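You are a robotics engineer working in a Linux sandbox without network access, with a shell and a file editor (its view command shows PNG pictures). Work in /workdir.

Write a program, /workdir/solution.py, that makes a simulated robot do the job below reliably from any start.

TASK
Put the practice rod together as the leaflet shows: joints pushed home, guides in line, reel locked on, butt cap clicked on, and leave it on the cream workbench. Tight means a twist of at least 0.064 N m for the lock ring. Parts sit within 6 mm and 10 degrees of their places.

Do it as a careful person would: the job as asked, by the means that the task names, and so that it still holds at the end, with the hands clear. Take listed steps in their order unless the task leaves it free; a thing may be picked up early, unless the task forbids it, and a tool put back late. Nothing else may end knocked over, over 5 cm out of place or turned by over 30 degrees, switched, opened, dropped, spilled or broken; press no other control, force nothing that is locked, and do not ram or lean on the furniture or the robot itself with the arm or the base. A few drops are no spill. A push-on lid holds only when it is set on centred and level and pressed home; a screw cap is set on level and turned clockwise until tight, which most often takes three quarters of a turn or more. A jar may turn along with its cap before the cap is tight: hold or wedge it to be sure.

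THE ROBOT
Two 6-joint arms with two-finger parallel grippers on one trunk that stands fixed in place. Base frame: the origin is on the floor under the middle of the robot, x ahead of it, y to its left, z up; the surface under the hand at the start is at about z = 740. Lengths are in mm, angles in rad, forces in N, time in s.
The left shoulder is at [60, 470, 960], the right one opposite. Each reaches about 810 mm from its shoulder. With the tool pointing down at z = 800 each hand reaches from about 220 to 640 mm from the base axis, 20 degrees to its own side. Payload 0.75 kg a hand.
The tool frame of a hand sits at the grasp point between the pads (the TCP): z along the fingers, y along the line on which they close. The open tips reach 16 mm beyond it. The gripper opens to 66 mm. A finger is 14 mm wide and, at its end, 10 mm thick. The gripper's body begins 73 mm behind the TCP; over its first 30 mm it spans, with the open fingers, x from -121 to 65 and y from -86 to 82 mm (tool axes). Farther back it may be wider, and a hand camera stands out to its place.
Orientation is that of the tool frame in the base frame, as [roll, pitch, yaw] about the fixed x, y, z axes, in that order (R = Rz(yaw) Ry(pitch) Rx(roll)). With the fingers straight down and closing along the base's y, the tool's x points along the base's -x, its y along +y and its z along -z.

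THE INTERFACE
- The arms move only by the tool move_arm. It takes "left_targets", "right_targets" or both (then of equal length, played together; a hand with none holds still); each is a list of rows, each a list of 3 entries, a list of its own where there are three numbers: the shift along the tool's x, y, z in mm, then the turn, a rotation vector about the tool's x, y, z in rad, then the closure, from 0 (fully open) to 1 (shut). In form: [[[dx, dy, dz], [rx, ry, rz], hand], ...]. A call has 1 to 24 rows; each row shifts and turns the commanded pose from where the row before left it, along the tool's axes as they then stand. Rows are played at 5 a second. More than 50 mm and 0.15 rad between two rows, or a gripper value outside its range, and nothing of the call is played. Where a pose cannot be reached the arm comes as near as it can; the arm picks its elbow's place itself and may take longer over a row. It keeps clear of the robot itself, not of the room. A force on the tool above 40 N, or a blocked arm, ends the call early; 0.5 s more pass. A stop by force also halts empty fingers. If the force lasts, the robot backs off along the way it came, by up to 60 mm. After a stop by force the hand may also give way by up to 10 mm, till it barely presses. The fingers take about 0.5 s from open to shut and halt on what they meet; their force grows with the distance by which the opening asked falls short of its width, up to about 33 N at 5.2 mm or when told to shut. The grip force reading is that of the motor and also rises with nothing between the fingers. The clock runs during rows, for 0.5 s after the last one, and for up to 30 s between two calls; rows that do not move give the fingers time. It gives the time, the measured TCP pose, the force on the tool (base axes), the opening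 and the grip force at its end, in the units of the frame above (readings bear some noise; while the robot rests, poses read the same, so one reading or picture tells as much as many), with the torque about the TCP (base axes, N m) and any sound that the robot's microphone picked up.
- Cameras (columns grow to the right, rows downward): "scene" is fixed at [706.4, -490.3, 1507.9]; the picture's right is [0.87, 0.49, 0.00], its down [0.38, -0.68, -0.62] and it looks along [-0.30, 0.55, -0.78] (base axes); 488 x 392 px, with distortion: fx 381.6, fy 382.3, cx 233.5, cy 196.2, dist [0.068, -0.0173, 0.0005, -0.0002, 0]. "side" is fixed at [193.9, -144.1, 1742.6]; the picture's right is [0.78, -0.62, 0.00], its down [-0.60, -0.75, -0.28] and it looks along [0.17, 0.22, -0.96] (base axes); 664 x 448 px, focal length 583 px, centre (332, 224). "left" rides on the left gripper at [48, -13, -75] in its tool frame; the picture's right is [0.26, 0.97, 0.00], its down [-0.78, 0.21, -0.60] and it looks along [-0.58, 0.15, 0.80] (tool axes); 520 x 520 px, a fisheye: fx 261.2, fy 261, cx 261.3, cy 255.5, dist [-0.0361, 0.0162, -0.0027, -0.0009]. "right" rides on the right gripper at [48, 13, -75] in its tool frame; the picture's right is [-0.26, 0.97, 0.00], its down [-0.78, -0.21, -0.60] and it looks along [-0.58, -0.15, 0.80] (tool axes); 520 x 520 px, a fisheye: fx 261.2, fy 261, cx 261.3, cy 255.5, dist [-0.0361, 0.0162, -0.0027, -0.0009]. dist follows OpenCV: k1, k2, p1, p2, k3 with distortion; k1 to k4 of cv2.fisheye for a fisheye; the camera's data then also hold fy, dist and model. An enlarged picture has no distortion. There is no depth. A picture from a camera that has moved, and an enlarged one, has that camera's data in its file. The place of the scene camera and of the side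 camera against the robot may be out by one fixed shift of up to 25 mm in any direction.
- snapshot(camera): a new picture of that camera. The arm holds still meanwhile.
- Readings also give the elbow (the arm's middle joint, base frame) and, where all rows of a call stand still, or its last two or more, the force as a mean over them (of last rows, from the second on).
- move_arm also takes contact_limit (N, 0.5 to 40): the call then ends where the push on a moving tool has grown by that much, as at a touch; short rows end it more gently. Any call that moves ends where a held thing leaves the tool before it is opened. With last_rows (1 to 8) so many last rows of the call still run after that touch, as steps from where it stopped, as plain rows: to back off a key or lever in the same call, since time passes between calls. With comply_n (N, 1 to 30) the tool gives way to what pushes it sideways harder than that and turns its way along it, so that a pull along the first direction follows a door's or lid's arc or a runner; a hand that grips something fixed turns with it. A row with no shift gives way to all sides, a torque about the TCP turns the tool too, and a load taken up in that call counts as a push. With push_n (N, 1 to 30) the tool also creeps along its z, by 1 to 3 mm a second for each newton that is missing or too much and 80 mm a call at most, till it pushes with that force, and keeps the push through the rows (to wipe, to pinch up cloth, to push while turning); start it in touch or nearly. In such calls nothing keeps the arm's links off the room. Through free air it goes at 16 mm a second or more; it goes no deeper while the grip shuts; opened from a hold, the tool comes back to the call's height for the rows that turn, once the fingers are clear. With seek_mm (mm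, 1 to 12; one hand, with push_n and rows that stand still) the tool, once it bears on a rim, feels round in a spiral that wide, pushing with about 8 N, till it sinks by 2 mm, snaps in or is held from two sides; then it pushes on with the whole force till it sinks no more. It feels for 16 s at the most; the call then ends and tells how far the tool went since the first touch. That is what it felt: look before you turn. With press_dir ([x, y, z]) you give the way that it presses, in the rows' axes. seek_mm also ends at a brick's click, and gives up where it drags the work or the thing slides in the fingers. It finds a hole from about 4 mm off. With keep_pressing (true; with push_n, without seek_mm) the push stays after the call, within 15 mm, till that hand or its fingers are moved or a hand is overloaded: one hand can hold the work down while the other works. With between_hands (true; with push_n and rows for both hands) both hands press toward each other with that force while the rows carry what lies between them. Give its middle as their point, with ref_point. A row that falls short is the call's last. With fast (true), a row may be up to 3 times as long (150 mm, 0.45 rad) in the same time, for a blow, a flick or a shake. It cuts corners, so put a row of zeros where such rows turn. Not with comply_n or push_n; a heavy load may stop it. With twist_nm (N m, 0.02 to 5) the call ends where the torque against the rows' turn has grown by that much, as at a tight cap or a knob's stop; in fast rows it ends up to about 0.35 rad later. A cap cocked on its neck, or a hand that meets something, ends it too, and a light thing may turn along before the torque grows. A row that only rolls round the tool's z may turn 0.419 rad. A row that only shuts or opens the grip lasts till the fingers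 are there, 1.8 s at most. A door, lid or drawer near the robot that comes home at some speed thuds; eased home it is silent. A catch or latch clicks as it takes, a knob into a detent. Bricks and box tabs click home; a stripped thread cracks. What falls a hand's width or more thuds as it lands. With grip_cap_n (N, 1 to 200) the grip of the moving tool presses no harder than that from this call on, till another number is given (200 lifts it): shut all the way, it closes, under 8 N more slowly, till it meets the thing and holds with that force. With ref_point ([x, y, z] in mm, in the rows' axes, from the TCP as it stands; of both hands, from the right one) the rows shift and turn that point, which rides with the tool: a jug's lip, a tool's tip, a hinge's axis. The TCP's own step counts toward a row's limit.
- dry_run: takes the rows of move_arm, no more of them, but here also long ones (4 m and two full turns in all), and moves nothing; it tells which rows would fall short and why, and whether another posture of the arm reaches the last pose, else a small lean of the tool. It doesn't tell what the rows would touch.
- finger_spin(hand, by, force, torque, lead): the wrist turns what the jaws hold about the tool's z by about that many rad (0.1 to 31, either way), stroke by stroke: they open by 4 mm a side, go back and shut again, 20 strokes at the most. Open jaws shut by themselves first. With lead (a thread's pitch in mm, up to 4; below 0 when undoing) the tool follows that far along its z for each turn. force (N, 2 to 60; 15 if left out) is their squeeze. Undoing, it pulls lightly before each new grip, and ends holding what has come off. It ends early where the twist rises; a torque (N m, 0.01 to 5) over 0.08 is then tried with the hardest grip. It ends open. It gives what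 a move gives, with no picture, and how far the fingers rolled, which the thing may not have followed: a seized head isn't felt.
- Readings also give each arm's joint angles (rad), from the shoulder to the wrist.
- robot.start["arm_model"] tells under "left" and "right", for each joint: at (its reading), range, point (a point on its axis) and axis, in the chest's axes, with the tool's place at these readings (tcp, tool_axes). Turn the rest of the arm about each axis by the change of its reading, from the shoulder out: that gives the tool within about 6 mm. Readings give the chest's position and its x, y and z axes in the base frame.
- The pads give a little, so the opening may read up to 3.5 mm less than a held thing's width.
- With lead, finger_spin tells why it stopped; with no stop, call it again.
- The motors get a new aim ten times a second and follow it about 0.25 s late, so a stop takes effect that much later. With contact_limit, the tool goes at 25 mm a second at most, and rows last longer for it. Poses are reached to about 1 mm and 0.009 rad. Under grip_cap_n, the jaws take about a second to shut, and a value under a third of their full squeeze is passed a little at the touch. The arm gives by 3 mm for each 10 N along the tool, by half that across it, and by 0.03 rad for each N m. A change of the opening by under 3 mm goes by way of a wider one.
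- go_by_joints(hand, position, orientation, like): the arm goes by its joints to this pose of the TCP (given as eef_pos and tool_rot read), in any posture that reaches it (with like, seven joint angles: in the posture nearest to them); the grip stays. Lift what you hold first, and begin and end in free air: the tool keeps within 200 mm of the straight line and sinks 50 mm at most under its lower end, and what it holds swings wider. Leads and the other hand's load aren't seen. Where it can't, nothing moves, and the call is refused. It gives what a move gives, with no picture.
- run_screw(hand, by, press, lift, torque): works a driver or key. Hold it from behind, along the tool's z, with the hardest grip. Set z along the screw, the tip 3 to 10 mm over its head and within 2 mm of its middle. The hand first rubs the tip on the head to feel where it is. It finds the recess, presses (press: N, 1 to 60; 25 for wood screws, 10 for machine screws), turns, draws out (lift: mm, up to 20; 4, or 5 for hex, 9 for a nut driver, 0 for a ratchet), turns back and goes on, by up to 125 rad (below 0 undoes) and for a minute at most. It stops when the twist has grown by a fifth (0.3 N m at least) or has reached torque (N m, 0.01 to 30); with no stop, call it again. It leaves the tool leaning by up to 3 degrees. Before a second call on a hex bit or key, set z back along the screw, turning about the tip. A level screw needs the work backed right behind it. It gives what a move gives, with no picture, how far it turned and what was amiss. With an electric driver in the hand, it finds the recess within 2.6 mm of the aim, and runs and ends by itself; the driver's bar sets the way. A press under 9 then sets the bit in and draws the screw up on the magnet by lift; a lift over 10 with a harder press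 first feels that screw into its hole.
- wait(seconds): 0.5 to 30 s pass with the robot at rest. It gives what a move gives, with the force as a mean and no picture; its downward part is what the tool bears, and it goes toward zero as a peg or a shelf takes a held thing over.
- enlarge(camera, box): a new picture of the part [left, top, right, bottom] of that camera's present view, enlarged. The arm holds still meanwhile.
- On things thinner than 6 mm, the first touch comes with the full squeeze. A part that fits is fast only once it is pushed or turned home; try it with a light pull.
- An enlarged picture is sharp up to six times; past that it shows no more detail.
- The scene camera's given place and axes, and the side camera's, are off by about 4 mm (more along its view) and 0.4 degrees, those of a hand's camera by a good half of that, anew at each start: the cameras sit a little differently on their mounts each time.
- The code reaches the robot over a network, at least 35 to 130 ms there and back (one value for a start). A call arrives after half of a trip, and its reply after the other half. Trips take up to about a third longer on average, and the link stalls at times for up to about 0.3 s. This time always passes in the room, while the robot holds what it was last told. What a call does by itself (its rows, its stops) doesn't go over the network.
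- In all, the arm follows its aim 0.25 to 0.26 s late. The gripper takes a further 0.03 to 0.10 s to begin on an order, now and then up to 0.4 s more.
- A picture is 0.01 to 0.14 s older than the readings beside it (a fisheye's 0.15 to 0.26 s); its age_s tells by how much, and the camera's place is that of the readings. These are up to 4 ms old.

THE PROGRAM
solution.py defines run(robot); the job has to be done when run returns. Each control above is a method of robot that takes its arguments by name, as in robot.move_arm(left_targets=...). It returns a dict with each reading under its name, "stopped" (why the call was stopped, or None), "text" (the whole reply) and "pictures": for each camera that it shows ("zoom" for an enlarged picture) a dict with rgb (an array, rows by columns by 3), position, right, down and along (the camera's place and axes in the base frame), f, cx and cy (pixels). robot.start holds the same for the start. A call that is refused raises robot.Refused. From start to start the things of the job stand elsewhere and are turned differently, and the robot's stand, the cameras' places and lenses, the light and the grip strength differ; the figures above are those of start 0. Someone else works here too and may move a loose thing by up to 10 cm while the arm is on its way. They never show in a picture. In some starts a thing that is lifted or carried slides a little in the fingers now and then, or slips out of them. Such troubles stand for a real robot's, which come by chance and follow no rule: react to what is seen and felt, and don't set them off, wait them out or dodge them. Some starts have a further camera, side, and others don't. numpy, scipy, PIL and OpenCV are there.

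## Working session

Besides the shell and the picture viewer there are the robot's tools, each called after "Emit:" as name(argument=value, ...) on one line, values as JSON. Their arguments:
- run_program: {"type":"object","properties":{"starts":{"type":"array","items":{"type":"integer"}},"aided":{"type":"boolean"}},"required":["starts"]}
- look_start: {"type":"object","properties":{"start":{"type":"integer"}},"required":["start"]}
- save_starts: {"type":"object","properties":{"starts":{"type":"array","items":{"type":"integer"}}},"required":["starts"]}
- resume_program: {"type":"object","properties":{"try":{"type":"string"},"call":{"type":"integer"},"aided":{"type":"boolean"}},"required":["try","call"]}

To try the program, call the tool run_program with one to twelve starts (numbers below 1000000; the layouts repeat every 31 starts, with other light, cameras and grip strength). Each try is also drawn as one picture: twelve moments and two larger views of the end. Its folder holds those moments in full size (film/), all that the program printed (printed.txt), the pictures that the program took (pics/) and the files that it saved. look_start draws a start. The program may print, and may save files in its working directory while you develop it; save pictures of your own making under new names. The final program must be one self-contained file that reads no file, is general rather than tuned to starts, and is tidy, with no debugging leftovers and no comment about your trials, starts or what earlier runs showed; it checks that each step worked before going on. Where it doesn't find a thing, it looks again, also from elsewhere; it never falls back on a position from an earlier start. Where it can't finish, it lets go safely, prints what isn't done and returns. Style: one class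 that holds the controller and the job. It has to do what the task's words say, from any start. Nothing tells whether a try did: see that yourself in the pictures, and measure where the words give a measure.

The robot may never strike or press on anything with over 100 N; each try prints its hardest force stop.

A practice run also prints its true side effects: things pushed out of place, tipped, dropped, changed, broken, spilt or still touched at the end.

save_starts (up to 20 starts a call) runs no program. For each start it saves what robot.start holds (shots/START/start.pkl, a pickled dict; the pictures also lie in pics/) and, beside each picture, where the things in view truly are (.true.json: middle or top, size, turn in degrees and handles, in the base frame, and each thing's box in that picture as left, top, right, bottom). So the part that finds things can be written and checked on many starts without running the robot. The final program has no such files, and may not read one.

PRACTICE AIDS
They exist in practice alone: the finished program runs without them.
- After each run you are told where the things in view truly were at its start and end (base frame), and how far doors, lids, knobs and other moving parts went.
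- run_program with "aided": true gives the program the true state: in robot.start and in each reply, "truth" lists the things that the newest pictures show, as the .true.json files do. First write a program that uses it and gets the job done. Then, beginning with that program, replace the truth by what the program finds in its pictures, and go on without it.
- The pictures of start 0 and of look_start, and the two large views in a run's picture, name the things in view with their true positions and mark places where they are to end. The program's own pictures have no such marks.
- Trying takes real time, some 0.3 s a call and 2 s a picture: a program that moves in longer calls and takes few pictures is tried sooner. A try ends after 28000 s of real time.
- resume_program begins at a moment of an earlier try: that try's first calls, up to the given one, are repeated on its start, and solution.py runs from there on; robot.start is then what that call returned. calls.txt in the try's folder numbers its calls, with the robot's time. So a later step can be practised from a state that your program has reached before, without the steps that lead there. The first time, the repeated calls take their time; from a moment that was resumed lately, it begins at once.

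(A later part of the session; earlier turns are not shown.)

View /workdir/v/s1.png

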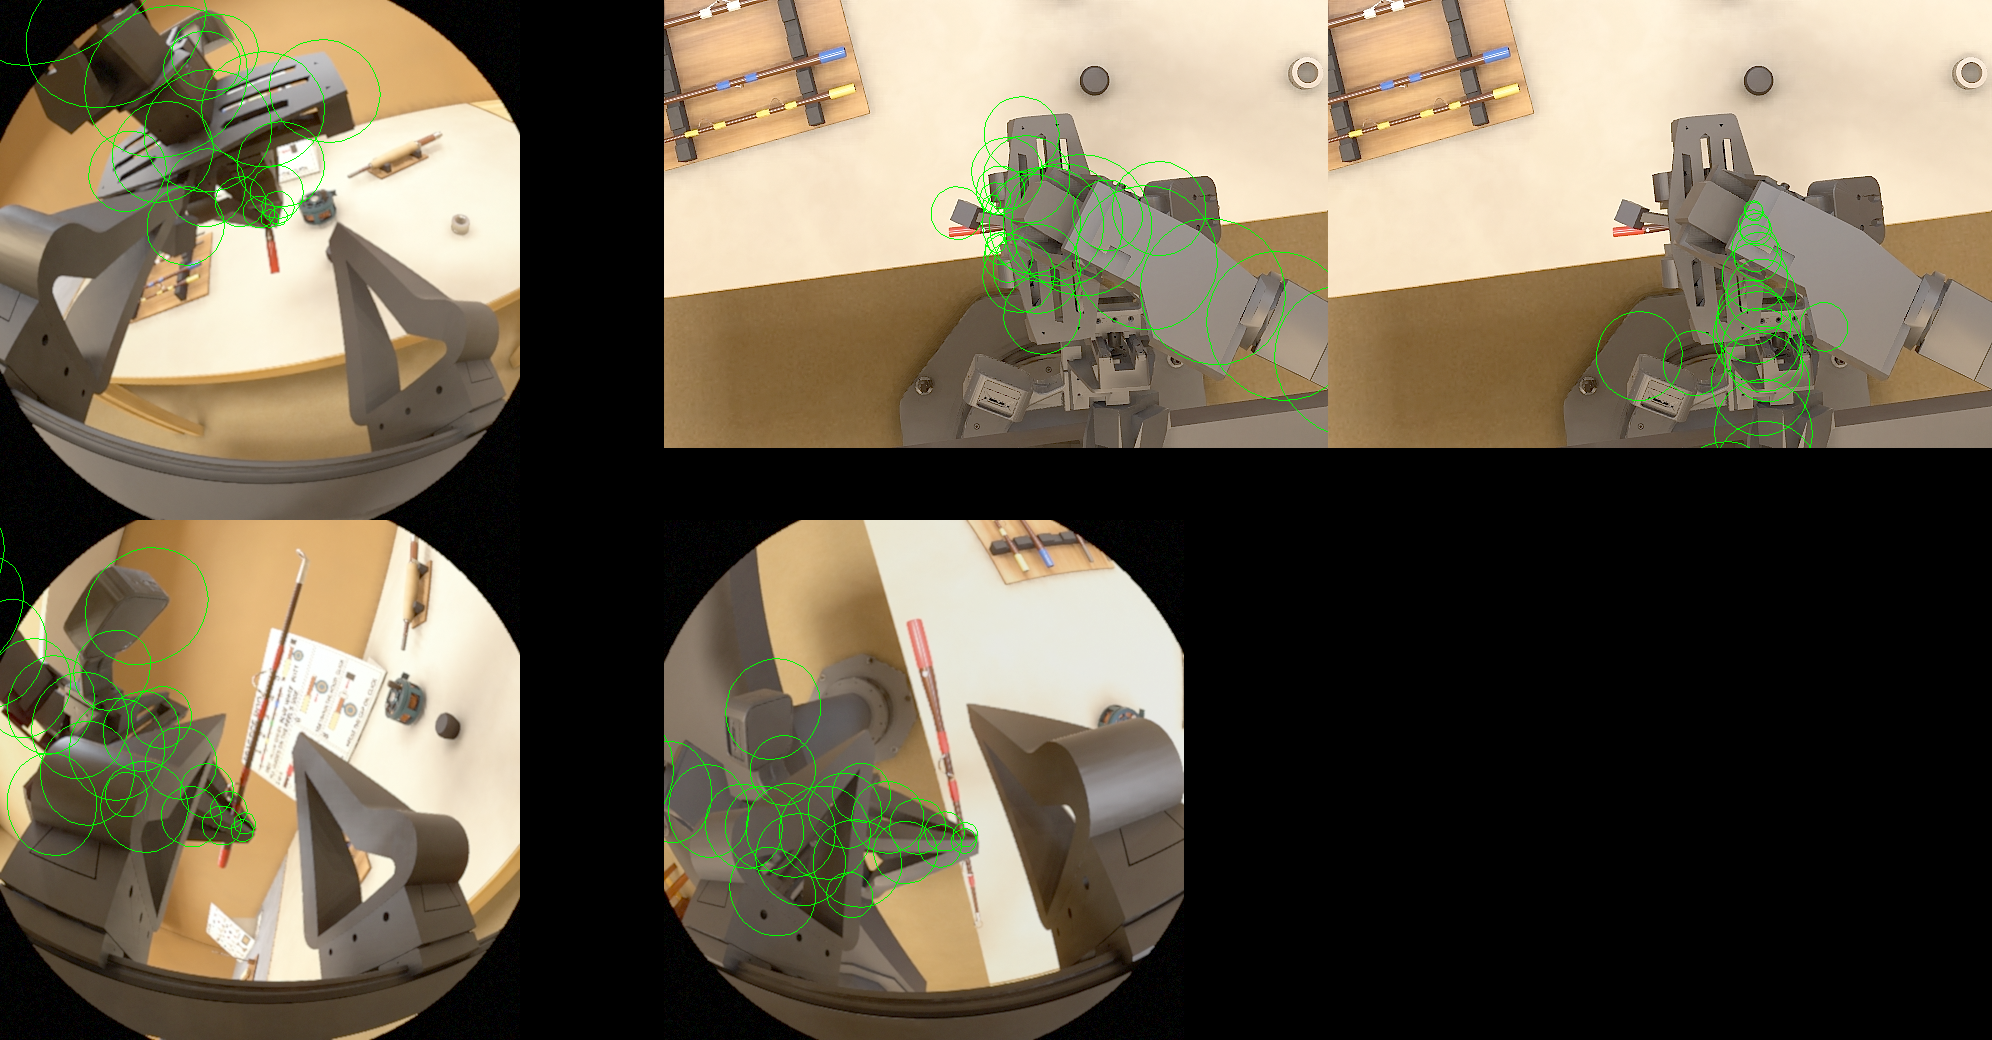

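```bash
cd /workdir; ls -la . src dev
```

```text
.:
total 80
drwxr-xr-x  9 agent agent  4096 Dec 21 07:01 .
drwxr-xr-x 22 root  root   4096 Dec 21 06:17 ..
drwxr-xr-x  2 agent agent  4096 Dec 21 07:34 dev
drwxr-xr-x  2 agent agent  4096 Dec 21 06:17 pics
drwxr-xr-x 20 agent agent  4096 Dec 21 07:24 runs
drwxr-xr-x 33 agent agent  4096 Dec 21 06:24 shots
-rw-r--r--  1 agent agent 38192 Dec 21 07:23 solution.py
drwxr-xr-x  2 agent agent  4096 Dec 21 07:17 src
drwxr-xr-x  3 agent agent  4096 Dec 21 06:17 start0
drwxr-xr-x  2 agent agent  4096 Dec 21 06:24 v

dev:
total 108
drwxr-xr-x 2 agent agent 4096 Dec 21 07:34 .
drwxr-xr-x 9 agent agent 4096 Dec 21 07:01 ..
-rw-r--r-- 1 agent agent 1824 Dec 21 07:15 V.py
-rw-r--r-- 1 agent agent  424 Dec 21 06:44 a4.py
-rw-r--r-- 1 agent agent 2406 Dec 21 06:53 common.py
-rw-r--r-- 1 agent agent  666 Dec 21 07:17 d.py
-rw-r--r-- 1 agent agent 3251 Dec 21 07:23 dbg.py
-rw-r--r-- 1 agent agent  874 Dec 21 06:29 e1.py
-rw-r--r-- 1 agent agent 2104 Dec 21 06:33 e2.py
-rw-r--r-- 1 agent agent 1375 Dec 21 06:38 e3.py
-rw-r--r-- 1 agent agent 1323 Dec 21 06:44 e4.py
-rw-r--r-- 1 agent agent 1985 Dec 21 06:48 e5.py
-rw-r--r-- 1 agent agent 2727 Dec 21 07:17 e6.py
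-rw-r--r-- 1 agent agent  956 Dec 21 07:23 e7.py
-rw-r--r-- 1 agent agent 5624 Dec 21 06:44 lib0.py
-rwxr-xr-x 1 agent agent  302 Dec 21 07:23 mk.sh
-rw-r--r-- 1 agent agent  861 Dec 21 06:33 sh.py
-rw-r--r-- 1 agent agent 1233 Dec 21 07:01 t1.py
-rw-r--r-- 1 agent agent 2783 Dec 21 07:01 t2.py
-rw-r--r-- 1 agent agent  286 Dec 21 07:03 t3.py
-rw-r--r-- 1 agent agent 1121 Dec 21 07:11 t4.py
-rw-r--r-- 1 agent agent  384 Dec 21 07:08 t5.py
-rw-r--r-- 1 agent agent 1447 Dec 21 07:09 t6.py
-rw-r--r-- 1 agent agent  676 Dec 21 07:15 t7.py
-rw-r--r-- 1 agent agent  660 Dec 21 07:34 t8.py
-rw-r--r-- 1 agent agent 3484 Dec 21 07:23 x1.py

src:
total 52
drwxr-xr-x 2 agent agent  4096 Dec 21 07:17 .
drwxr-xr-x 9 agent agent  4096 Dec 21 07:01 ..
-rw-r--r-- 1 agent agent  1397 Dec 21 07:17 a_geom.py
-rw-r--r-- 1 agent agent  5102 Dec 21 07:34 b_parts.py
-rw-r--r-- 1 agent agent 11744 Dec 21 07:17 c_vis.py
-rw-r--r-- 1 agent agent  4305 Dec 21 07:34 d_arm.py
-rw-r--r-- 1 agent agent 11885 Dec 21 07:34 e_ctrl.py
```

```bash
cd /workdir; cat src/a_geom.py src/b_parts.py src/c_vis.py
```

```text
"""Puts the practice rod together with two arms, guided by the hand cameras."""
from types import SimpleNamespace as Bag

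import cv2
import numpy as np
from scipy.optimize import least_squares
from scipy.spatial import ConvexHull
from scipy.spatial.transform import Rotation

X, Y, Z = np.eye(3)
DEG = np.pi / 180


# ---------------------------------------------------------------- geometry

def rot(v):
    return Rotation.from_rotvec(v).as_matrix()


def rotvec(R):
    return Rotation.from_matrix(R).as_rotvec()


def norm(v):
    return np.linalg.norm(v, axis=-1)


def unit(v):
    v = np.asarray(v, float)
    return v / (norm(v)[..., None] + 1e-12)


def pose(R=np.eye(3), p=(0, 0, 0)):
    T = np.eye(4)
    T[:3, :3], T[:3, 3] = R, p
    return T


def shift(*p):
    return pose(p=np.ravel(p))


def spin(v, about=(0, 0, 0)):
    """The turn by rotation vector v about a point."""
    R = rot(v)
    return pose(R, about - R @ about)


def inv(T):
    return pose(T[:3, :3].T, -T[:3, :3].T @ T[:3, 3])


def at(T, P):
    return np.asarray(P, float) @ T[:3, :3].T + T[:3, 3]


def axes_xz(x, z):
    """Axes with x as given and z as near to the given z as can be."""
    y = unit(np.cross(z, x))
    return np.column_stack([unit(x), y, np.cross(unit(x), y)])


def heading(a):
    return np.array([np.cos(a), np.sin(a), 0.0])


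def wrap(a):
    return (a + np.pi) % (2 * np.pi) - np.pi


# --------------------------------------------------------------- the parts

# Ranges of log(R/G), log(B/G) and log(brightest channel).
COLOURS = {
    'red': ((0.85, 9), (-0.45, 0.6), (4.4, 9)),
    'yellow': ((-0.05, 0.38), (-9, -0.85), (4.3, 9)),
    'green': ((-9, -0.2), (-9, -0.2), (3.6, 9)),
    'blue': ((-9, -0.1), (0.33, 9), (3.8, 9)),
    'white': ((-0.1, 0.25), (-0.42, 0.1), (4.8, 9)),
    'brown': ((0.42, 1.0), (-0.62, 0.0), (3.3, 5.15)),
    'grey': ((-0.05, 0.3), (-0.4, 0.1), (3.7, 4.95)),
    'cork': ((0.2, 0.45), (-0.7, -0.33), (4.6, 9)),
    'teal': ((-9, -0.08), (-0.1, 0.33), (3.0, 9)),
    'black': ((-0.3, 0.45), (-0.5, 0.3), (0, 4.45)),
}


def lathe(parts, rims=(), T=np.eye(4)):
    """A solid turned about x, from parts (s0, s1, r0, r1, colour) and rims (s, r) that show as lines."""
    return Bag(kind='lathe', parts=parts, rims=rims, T=T,
               s=np.ravel([p[:2] for p in parts]), r=np.ravel([p[2:4] for p in parts]))


def wire(points, gauge):
    return Bag(kind='wire', points=np.array(points, float), gauge=gauge)


def hull(corners, colour=None):
    corners = np.array(corners, float)
    h = ConvexHull(corners)
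    edges = [(*corners[np.intersect1d(h.simplices[i], h.simplices[j])], h.equations[[i, j]])
             for i in range(len(h.simplices)) for j in h.neighbors[i]
             if i < j and h.equations[i, :3] @ h.equations[j, :3] < 0.9999]
    return Bag(kind='hull', planes=h.equations, edges=edges, corners=corners, colour=colour)


def box(xs, ys, zs, colour=None):
    return hull([(x, y, z) for x in xs for y in ys for z in zs], colour)


def placed(shape, T):
    """A copy of a shape, moved by T."""
    return [lathe(s.parts, s.rims, T @ s.T) if s.kind == 'lathe' else
            wire(at(T, s.points), s.gauge) if s.kind == 'wire' else hull(at(T, s.corners), s.colour) for s in shape]


def fingers(width):
    """Both fingers in the tool's frame."""
    corners = [(5.4, -0.2, 16.4), (5, 2.6, 16.4), (34, 0, -62), (34, 50, -62), (24, 42, -42)]
    return [hull([(3.3 + k * x, side * (width / 2 + y), z) for x, y, z in corners for k in (-1, 1)], 'black')
            for side in (-1, 1)]


def finger_outline(width):
    """The fingers' edges that stand out against the room in the hand camera's picture."""
    corners = np.array([(-22.8, 5.6, -45), (-1.84, 0, 16.2), (8.44, 0, 16.2), (7.97, 2.4, 16.2), (13.5, 12.7, -10)])
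    line = np.vstack([np.linspace(a, b, n, endpoint=False) for a, b, n in zip(corners, corners[1:], (20, 8, 1, 12))])
    return [wire((line + Y * width / 2) * [1, side, 1], 0) for side in (-1, 1)]


# A rod part's frame: origin at its thin end, x toward the butt, z toward the guides.
# Radii of spigot, blank (thin and thick end) and ferrule; places and height of the guides.
SECTIONS = {
    'red': Bag(spigot=1.0, blank=(1.3, 2.0), ferrule=3.65, guides=(60, 126), height=7.0),
    'yellow': Bag(spigot=1.85, blank=(1.9, 2.7), ferrule=4.2, guides=(60, 126), height=8.3),
    'green': Bag(spigot=2.4, blank=(2.5, 3.3), ferrule=4.7, guides=(100,), height=9.6),
    'blue': Bag(spigot=2.9, blank=(3.0, 3.75), ferrule=5.2, guides=(100,), height=13.5),
    'white': Bag(spigot=3.45, blank=(3.5, 4.2), ferrule=5.8, guides=(100,), height=15.0),
}
SPIGOT, LENGTH = 24.0, 200.0
PITCH = LENGTH - SPIGOT


def blank_radius(name, s):
    k = SECTIONS[name]
    return float(np.interp(s, (SPIGOT, 150, 176.5), (*k.blank, k.ferrule)))


def section(name):
    k = SECTIONS[name]
    start = 13 if name == 'red' else SPIGOT
    parts = [(0, start, k.spigot, k.spigot, None if name == 'red' else 'grey')]
    rims = [(0, 0.8 * k.spigot), (start, k.spigot), (176.5, k.ferrule), (LENGTH, k.ferrule)]
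    cuts = [start, *[g + d for g in k.guides for d in (-18.7, -7.5, 7.5, 17.5)], 150, 176.5]
    for i, (a, b) in enumerate(zip(cuts, cuts[1:])):
        wrapped = i % 2 and b < 150
        parts.append((a, b, *[blank_radius(name, s) + 0.2 * wrapped for s in (a, b)], name if wrapped else 'brown'))
    parts.append((176.5, LENGTH, k.ferrule, k.ferrule, name))
    shape, a = [lathe(parts, rims)], np.linspace(-np.pi, np.pi, 17)
    for g in k.guides:
        snake = k.height < 10
        r = (k.height - (0 if snake else 2.3)) / 2
        z = blank_radius(name, g) + k.height - r + r * np.cos(a)
        shape.append(wire(np.column_stack([g + snake * 2.1 * a, HAND * r * np.sin(a), z]), 0.3 if snake else 0.7))
    return shape


def butt():
    cork = [(55.6, 8.1), (65, 9.6), (90, 11.8), (110, 13.0), (130, 13.2), (155, 12.4), (166, 12.6), (180.3, 13.8)]
    parts = [(0, 24, 4.0, 4.0, 'grey'), (24, 51.7, 4.1, 4.3, 'brown'), (51.7, 55.6, 5.8, 5.8, None),
             *[(a, b, ra, rb, 'cork') for (a, ra), (b, rb) in zip(cork, cork[1:])],
             (180.3, 185.2, 10.3, 10.3, None), (185.2, 246.5, 8.6, 8.6, 'brown'),
             (246.5, 266, 8.8, 8.8, None), (266, 277, 6.3, 6.3, None)]
    rims = [(0, 3.2), (24, 4.0), (51.7, 4.3), (55.6, 8.1), (180.3, 13.8), (185.2, 8.6), (246.5, 8.6),
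            (266, 8.6), (277, 5.8)]
    return [lathe(parts, rims), box((180.3, 189.5), (-7.5, 7.5), (6, 14))]


HAND = 1


# ------------------------------------------------------------------ vision

def project(view, P):
    """Pixels of points P (any leading shape) given in the frame that view.T stands in."""
    C = (P - view.T[:3, 3]) @ view.T[:3, :3]
    x, y, z, k = C[..., 0], C[..., 1], C[..., 2], view.dist
    if view.model == 'fisheye':
        r = np.hypot(x, y) + 1e-9
        t = np.minimum(np.arctan2(r, z), 1.5)
        t2 = t * t
        s = t * (1 + t2 * (k[0] + t2 * (k[1] + t2 * (k[2] + t2 * k[3])))) / r
    else:
        s = 1 / np.maximum(z, 1.0)
        if k is not None:
            r2 = np.minimum((x * x + y * y) * s * s, 2.0)
            s = s * (1 + r2 * (k[0] + r2 * k[1]))
    return np.stack([x * s, y * s], -1) * view.f + view.c


def sight_lines(view, uv):
    """Directions in which the pixels uv look."""
    x = (np.asarray(uv, float) - view.c) / view.f
    d, k = norm(x)[..., None] + 1e-9, view.dist
    t = d.copy()
    for _ in range(6 if k is not None else 0):
        t = d / (1 + k[0] * t ** 2 + k[1] * t ** 4)
    if view.model != 'fisheye':
        t = np.arctan(t)
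    return np.concatenate([x / d * np.sin(t), np.cos(t)], -1) @ view.T[:3, :3].T


def make_view(pic, T=None):
    if T is None:
        u, _, vt = np.linalg.svd(np.column_stack([pic['right'], pic['down'], pic['along']]))
        T = pose(u @ vt, pic['position'])
    return Bag(rgb=np.asarray(pic['rgb'], np.float32), T=T, model=pic.get('model'), dist=pic.get('dist'),
               f=np.array([pic['f'], pic.get('fy', pic['f'])]), c=np.array([pic['cx'], pic['cy']]), maps={})


def in_view(view, uv, margin=3):
    h, w = view.rgb.shape[:2]
    ok = (uv.min(-1) > margin) & (uv[..., 0] < w - 1 - margin) & (uv[..., 1] < h - 1 - margin)
    return ok & (norm(uv - view.c) < 272 - margin) if view.model == 'fisheye' else ok


def sample(image, uv):
    uv = np.asarray(uv, np.float32)
    flat = uv.reshape(-1, uv.shape[-2], 2)
    return cv2.remap(image, flat, None, cv2.INTER_LINEAR).reshape(uv.shape[:-1] + image.shape[2:])


def layer(view, name, blur=0):
    """How much each pixel has a colour; under 'edge', the edges' strength and doubled direction."""
    if (name, blur) not in view.maps:
        if blur:
            out = cv2.GaussianBlur(layer(view, name), (0, 0), blur)
        elif name == 'edge':
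            image = cv2.GaussianBlur(np.sqrt(view.rgb + 6), (0, 0), 0.7)
            gx, gy = (cv2.Sobel(image, -1, *d, scale=1 / 8) for d in ((1, 0), (0, 1)))
            xx, yy, xy = (gx * gx).sum(2), (gy * gy).sum(2), (gx * gy).sum(2)
            size = np.sqrt(xx + yy) + 1e-6
            out = np.dstack([xx - yy, 2 * xy]) / (size * (size + 0.6))[..., None]
        else:
            R, G, B = np.moveaxis(cv2.GaussianBlur(view.rgb, (0, 0), 0.6) + 6, 2, 0)
            out = np.ones_like(R)
            features = np.log(R / G), np.log(B / G), np.log(np.maximum(np.maximum(R, G), B))
            for value, (low, high), soft in zip(features, COLOURS[name], (0.1, 0.12, 0.25)):
                out *= np.clip(np.minimum(value - low, high - value) / soft + 0.5, 0, 1)
        view.maps[name, blur] = out.astype(np.float32)
    return view.maps[name, blur]


def hides(solid, eye, P):
    """Whether a solid stands between the eye and each of the points P."""
    if solid.kind == 'wire':
        return np.zeros(len(P), bool)
    way = unit(eye - P)
    if solid.kind == 'hull':
        height = P @ solid.planes[:, :3].T + solid.planes[:, 3] + 0.05
        rate = way @ solid.planes[:, :3].T + 1e-9
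        enter = np.where(rate < 0, -height / rate, 0).max(1)
        return np.maximum(enter, 0) < np.where(rate > 0, -height / rate, norm(eye - P)[:, None]).min(1)
    Q = at(inv(solid.T), P[:, None] + way[:, None] * np.geomspace(0.6, 80, 24)[:, None])
    return (np.hypot(Q[..., 1], Q[..., 2]) < np.interp(Q[..., 0], solid.s, solid.r, 0, 0) - 0.1).any(1)


def solid_marks(solid, eye, step):
    """Rows of (point, direction, weight) on a solid's edges, and of (point, colour) on its skin."""
    edges, skin = [], []

    def along(a, b):
        n = max(1, int(round(norm(b - a) / step)))
        return a + np.outer((np.arange(n) + 0.5) / n, b - a)

    if solid.kind == 'wire':
        P, D = (solid.points[1:] + solid.points[:-1]) / 2, np.diff(solid.points, axis=0)
        return [(P + side * solid.gauge * unit(np.cross(D, eye - P)), D, 0.5) for side in (-1, 1)], []
    if solid.kind == 'hull':
        for a, b, planes in solid.edges:
            facing = (planes[:, :3] @ eye + planes[:, 3] > 0).sum()
            if facing:
                edges.append((along(a, b), b - a, 1.0 if facing == 1 else 0.3))
                skin.append((along(a, b) + 1.5 * unit(solid.corners.mean(0) - (a + b) / 2) + 2 * unit(eye - a), solid.colour))
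        return edges, skin
    e = at(inv(solid.T), eye)
    out, facing = np.hypot(e[1], e[2]) + 1e-6, np.arctan2(e[2], e[1])

    def round_(s, r, a):
        return at(solid.T, np.stack(np.broadcast_arrays(s, r * np.cos(a), r * np.sin(a)), -1))

    def circle(s, r):
        a = np.linspace(0, 2 * np.pi, max(10, int(6.3 * r / step)), endpoint=False) + facing
        return round_(s, r, a), round_(s, r, a + 0.01) - round_(s, r, a - 0.01)

    for s0, s1, r0, r1, colour in solid.parts:
        touch = (r0 + (r1 - r0) / (s1 - s0) * (e[0] - s0)) / out
        for side in (-1, 1) if abs(touch) < 1 else ():
            a, b = (round_(s, r, facing + side * np.arccos(touch)) for s, r in ((s0, r0), (s1, r1)))
            edges.append((along(a, b), b - a, 1.0))
            skin.append((along(*(round_(s, r + 0.2, facing + side * 0.5) for s, r in ((s0, r0), (s1, r1)))), colour))
    for s, r in solid.rims:
        edges.append((*circle(s, r), 1.0))
    return edges, skin


def marks(view, shape, T, screens, step):
    """The edge and skin points of a shape at pose T that the view can see, in the shape's frame."""
    eye = at(inv(T), view.T[:3, 3])
    edges, skin = [], []
    for solid in shape:
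        e, k = solid_marks(solid, eye, step)
        edges += [np.column_stack([P, unit(D) * np.ones_like(P), np.full(len(P), w)]) for P, D, w in e]
        skin += [np.column_stack([P, np.full(len(P), list(COLOURS).index(c))]) for P, c in k if c]

    def visible(rows):
        P = rows[:, :3]
        seen = in_view(view, project(view, at(T, P)))
        for place, solids in ((T, shape), *screens):
            M = inv(place) @ T
            for solid in solids:
                seen &= ~hides(solid, at(M, eye), at(M, P))
        return rows[seen]

    return visible(np.vstack(edges)), visible(np.vstack(skin + [np.zeros((0, 4))]))


def edge_normals(view, edges, T):
    P = at(T, edges[:, :3])
    uv = project(view, P)
    t = unit(project(view, P + 0.1 * edges[:, 3:6] @ T[:3, :3].T) - uv)
    return uv, np.column_stack([-t[:, 1], t[:, 0]])


def likeness(view, edges, skin, T, poses, blur):
    """For each of many poses near T: how well the edges, and how well the colours, are met."""
    def pixels(rows):
        return project(view, rows[:, :3] @ poses[:, :3, :3].transpose(0, 2, 1) + poses[:, None, :3, 3])

    if not len(edges):
        return np.zeros((2, len(poses)))
    n = edge_normals(view, edges, T)[1]
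    doubled = np.column_stack([n[:, 0] ** 2 - n[:, 1] ** 2, 2 * n[:, 0] * n[:, 1]]) * edges[:, 6:]
    lines = (sample(layer(view, 'edge', blur), pixels(edges)) * doubled).sum((1, 2)) / edges[:, 6].sum()
    colour, total = np.zeros(len(poses)), 1e-9
    for k in np.unique(skin[:, 3]):
        rows = skin[skin[:, 3] == k]
        weight = np.sqrt(len(rows))
        colour += weight * sample(layer(view, list(COLOURS)[int(k)], blur), pixels(rows)).mean(1)
        total += weight
    return np.array([lines, colour / total])


def edge_offsets(view, uv, n, reach):
    """How far along n the nearest strong edge lies from each pixel, and how sure that is."""
    d = np.linspace(-1.5 * reach, 1.5 * reach, 25)
    line = uv[:, None] + n[:, None] * d[:, None]
    t = n[:, None, ::-1] * [1, -1]
    slope = sum(sample(view.rgb, line + k * t + 0.7 * n[:, None]) - sample(view.rgb, line + k * t - 0.7 * n[:, None])
                for k in (-1, 0, 1))
    size = norm(slope) / 3
    peak = np.zeros_like(size, bool)
    peak[:, 1:-1] = (size[:, 1:-1] >= size[:, :-2]) & (size[:, 1:-1] > size[:, 2:])
    worth = peak * size / (size + 20) * np.exp(-0.5 * (d / reach) ** 2)
    i = np.clip(worth.argmax(1), 1, len(d) - 2)
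    a, b, c = (size[np.arange(len(i)), i + k] for k in (-1, 0, 1))
    fine = np.clip((a - c) / (2 * np.minimum(a - 2 * b + c, -1e-6)), -1, 1)
    return d[i] + fine * (d[1] - d[0]), peak.any(1) * np.clip((b - 6) / 14, 0, 1)


def fit(views, shape, T, frame, spread, screens=(), step=2.0, search=True):
    """Moves a shape from pose T till it lies on its image.

    The pose is in doubt by `spread` (mm along, then degrees about, the axes of `frame`). A random
    search on blurred colours and edges comes first, then least squares on the edges themselves.
    """
    spread = np.array(spread, float) * [1, 1, 1, DEG, DEG, DEG]
    local = inv(frame) @ T

    def poses_at(z):
        d = np.atleast_2d(z) * spread
        M = np.tile(np.eye(4), (len(d), 1, 1))
        M[:, :3, :3], M[:, :3, 3] = rot(d[:, 3:]), d[:, :3]
        return frame @ M @ local

    z, root, dice = np.zeros(6), np.eye(6), np.random.default_rng(0)
    for turn in range(14 if search else 0):
        T = poses_at(z)[0]
        trials = z + dice.standard_normal((900 if turn < 2 else 300, 6)) @ root.T
        poses, score = poses_at(trials), -0.002 * (trials ** 2).sum(1)
        if turn % 3 == 0:
            seen = [marks(view, shape, T, screens, 2 * step) for view in views]
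        for view, (edges, skin) in zip(views, seen):
            if len(edges):
                P = edges[::4, :3] @ poses[:60, :3, :3].transpose(0, 2, 1) + poses[:60, None, :3, 3]
                wander = np.sqrt(project(view, P).var(0).mean())
                blur = int(2 ** np.clip(np.round(np.log2(0.3 * wander + 1e-3)), 0, 4))
                lines, colour = likeness(view, edges, skin, T, poses, blur)
                score += (np.sqrt(blur) * lines + colour) / len(views)
        best = trials[np.argsort(-score)[:24]]
        z = best.mean(0)
        root = np.linalg.cholesky(0.8 * np.cov(best.T) + 0.2 * root @ root.T + 1e-9 * np.eye(6))
    for turn, slack in enumerate((1.2, 1.0, 0.8, 0.6, 0.5, 0.4, 0.4)):
        poses = poses_at(z + np.vstack([np.zeros(6), 1e-3 * np.eye(6)]))
        if turn % 3 == 0:
            seen = [marks(view, shape, poses[0], screens, step) for view in views]
        H, g, met, count = np.eye(6), -z, 0, 1e-9
        for view, (edges, _) in zip(views, seen):
            if not len(edges):
                continue
            uv, n = edge_normals(view, edges, poses[0])
            scale = view.f[0] / norm(at(poses[0], edges[:, :3]) - view.T[:3, 3]).mean()
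            reach = slack * max(2.5, scale)
            d, sure = edge_offsets(view, uv, n, reach)
            J = np.column_stack([((project(view, at(M, edges[:, :3])) - uv) * n).sum(1) for M in poses[1:]]) / 1e-3
            w = edges[:, 6] * sure / (1 + (d / (0.5 * reach)) ** 2)
            noise = max(0.7, 0.25 * scale) ** 2
            H, g = H + J.T @ (J * w[:, None]) / noise, g + J.T @ (w * d) / noise
            met, count = met + (edges[:, 6] * sure * (abs(d) < 1.2 * reach)).sum(), count + edges[:, 6].sum()
        z = z + np.linalg.solve(H, g)
    T = poses_at(z)[0]
    lines, colour = np.mean([likeness(v, *m, T, T[None], 1)[:, 0] for v, m in zip(views, seen)], 0)
    return Bag(T=T, edges=met / count, lines=lines, colour=colour, count=count, strain=norm(z),
               doubt=np.sqrt(np.diag(np.linalg.inv(H))) * spread / [1, 1, 1, DEG, DEG, DEG])
```

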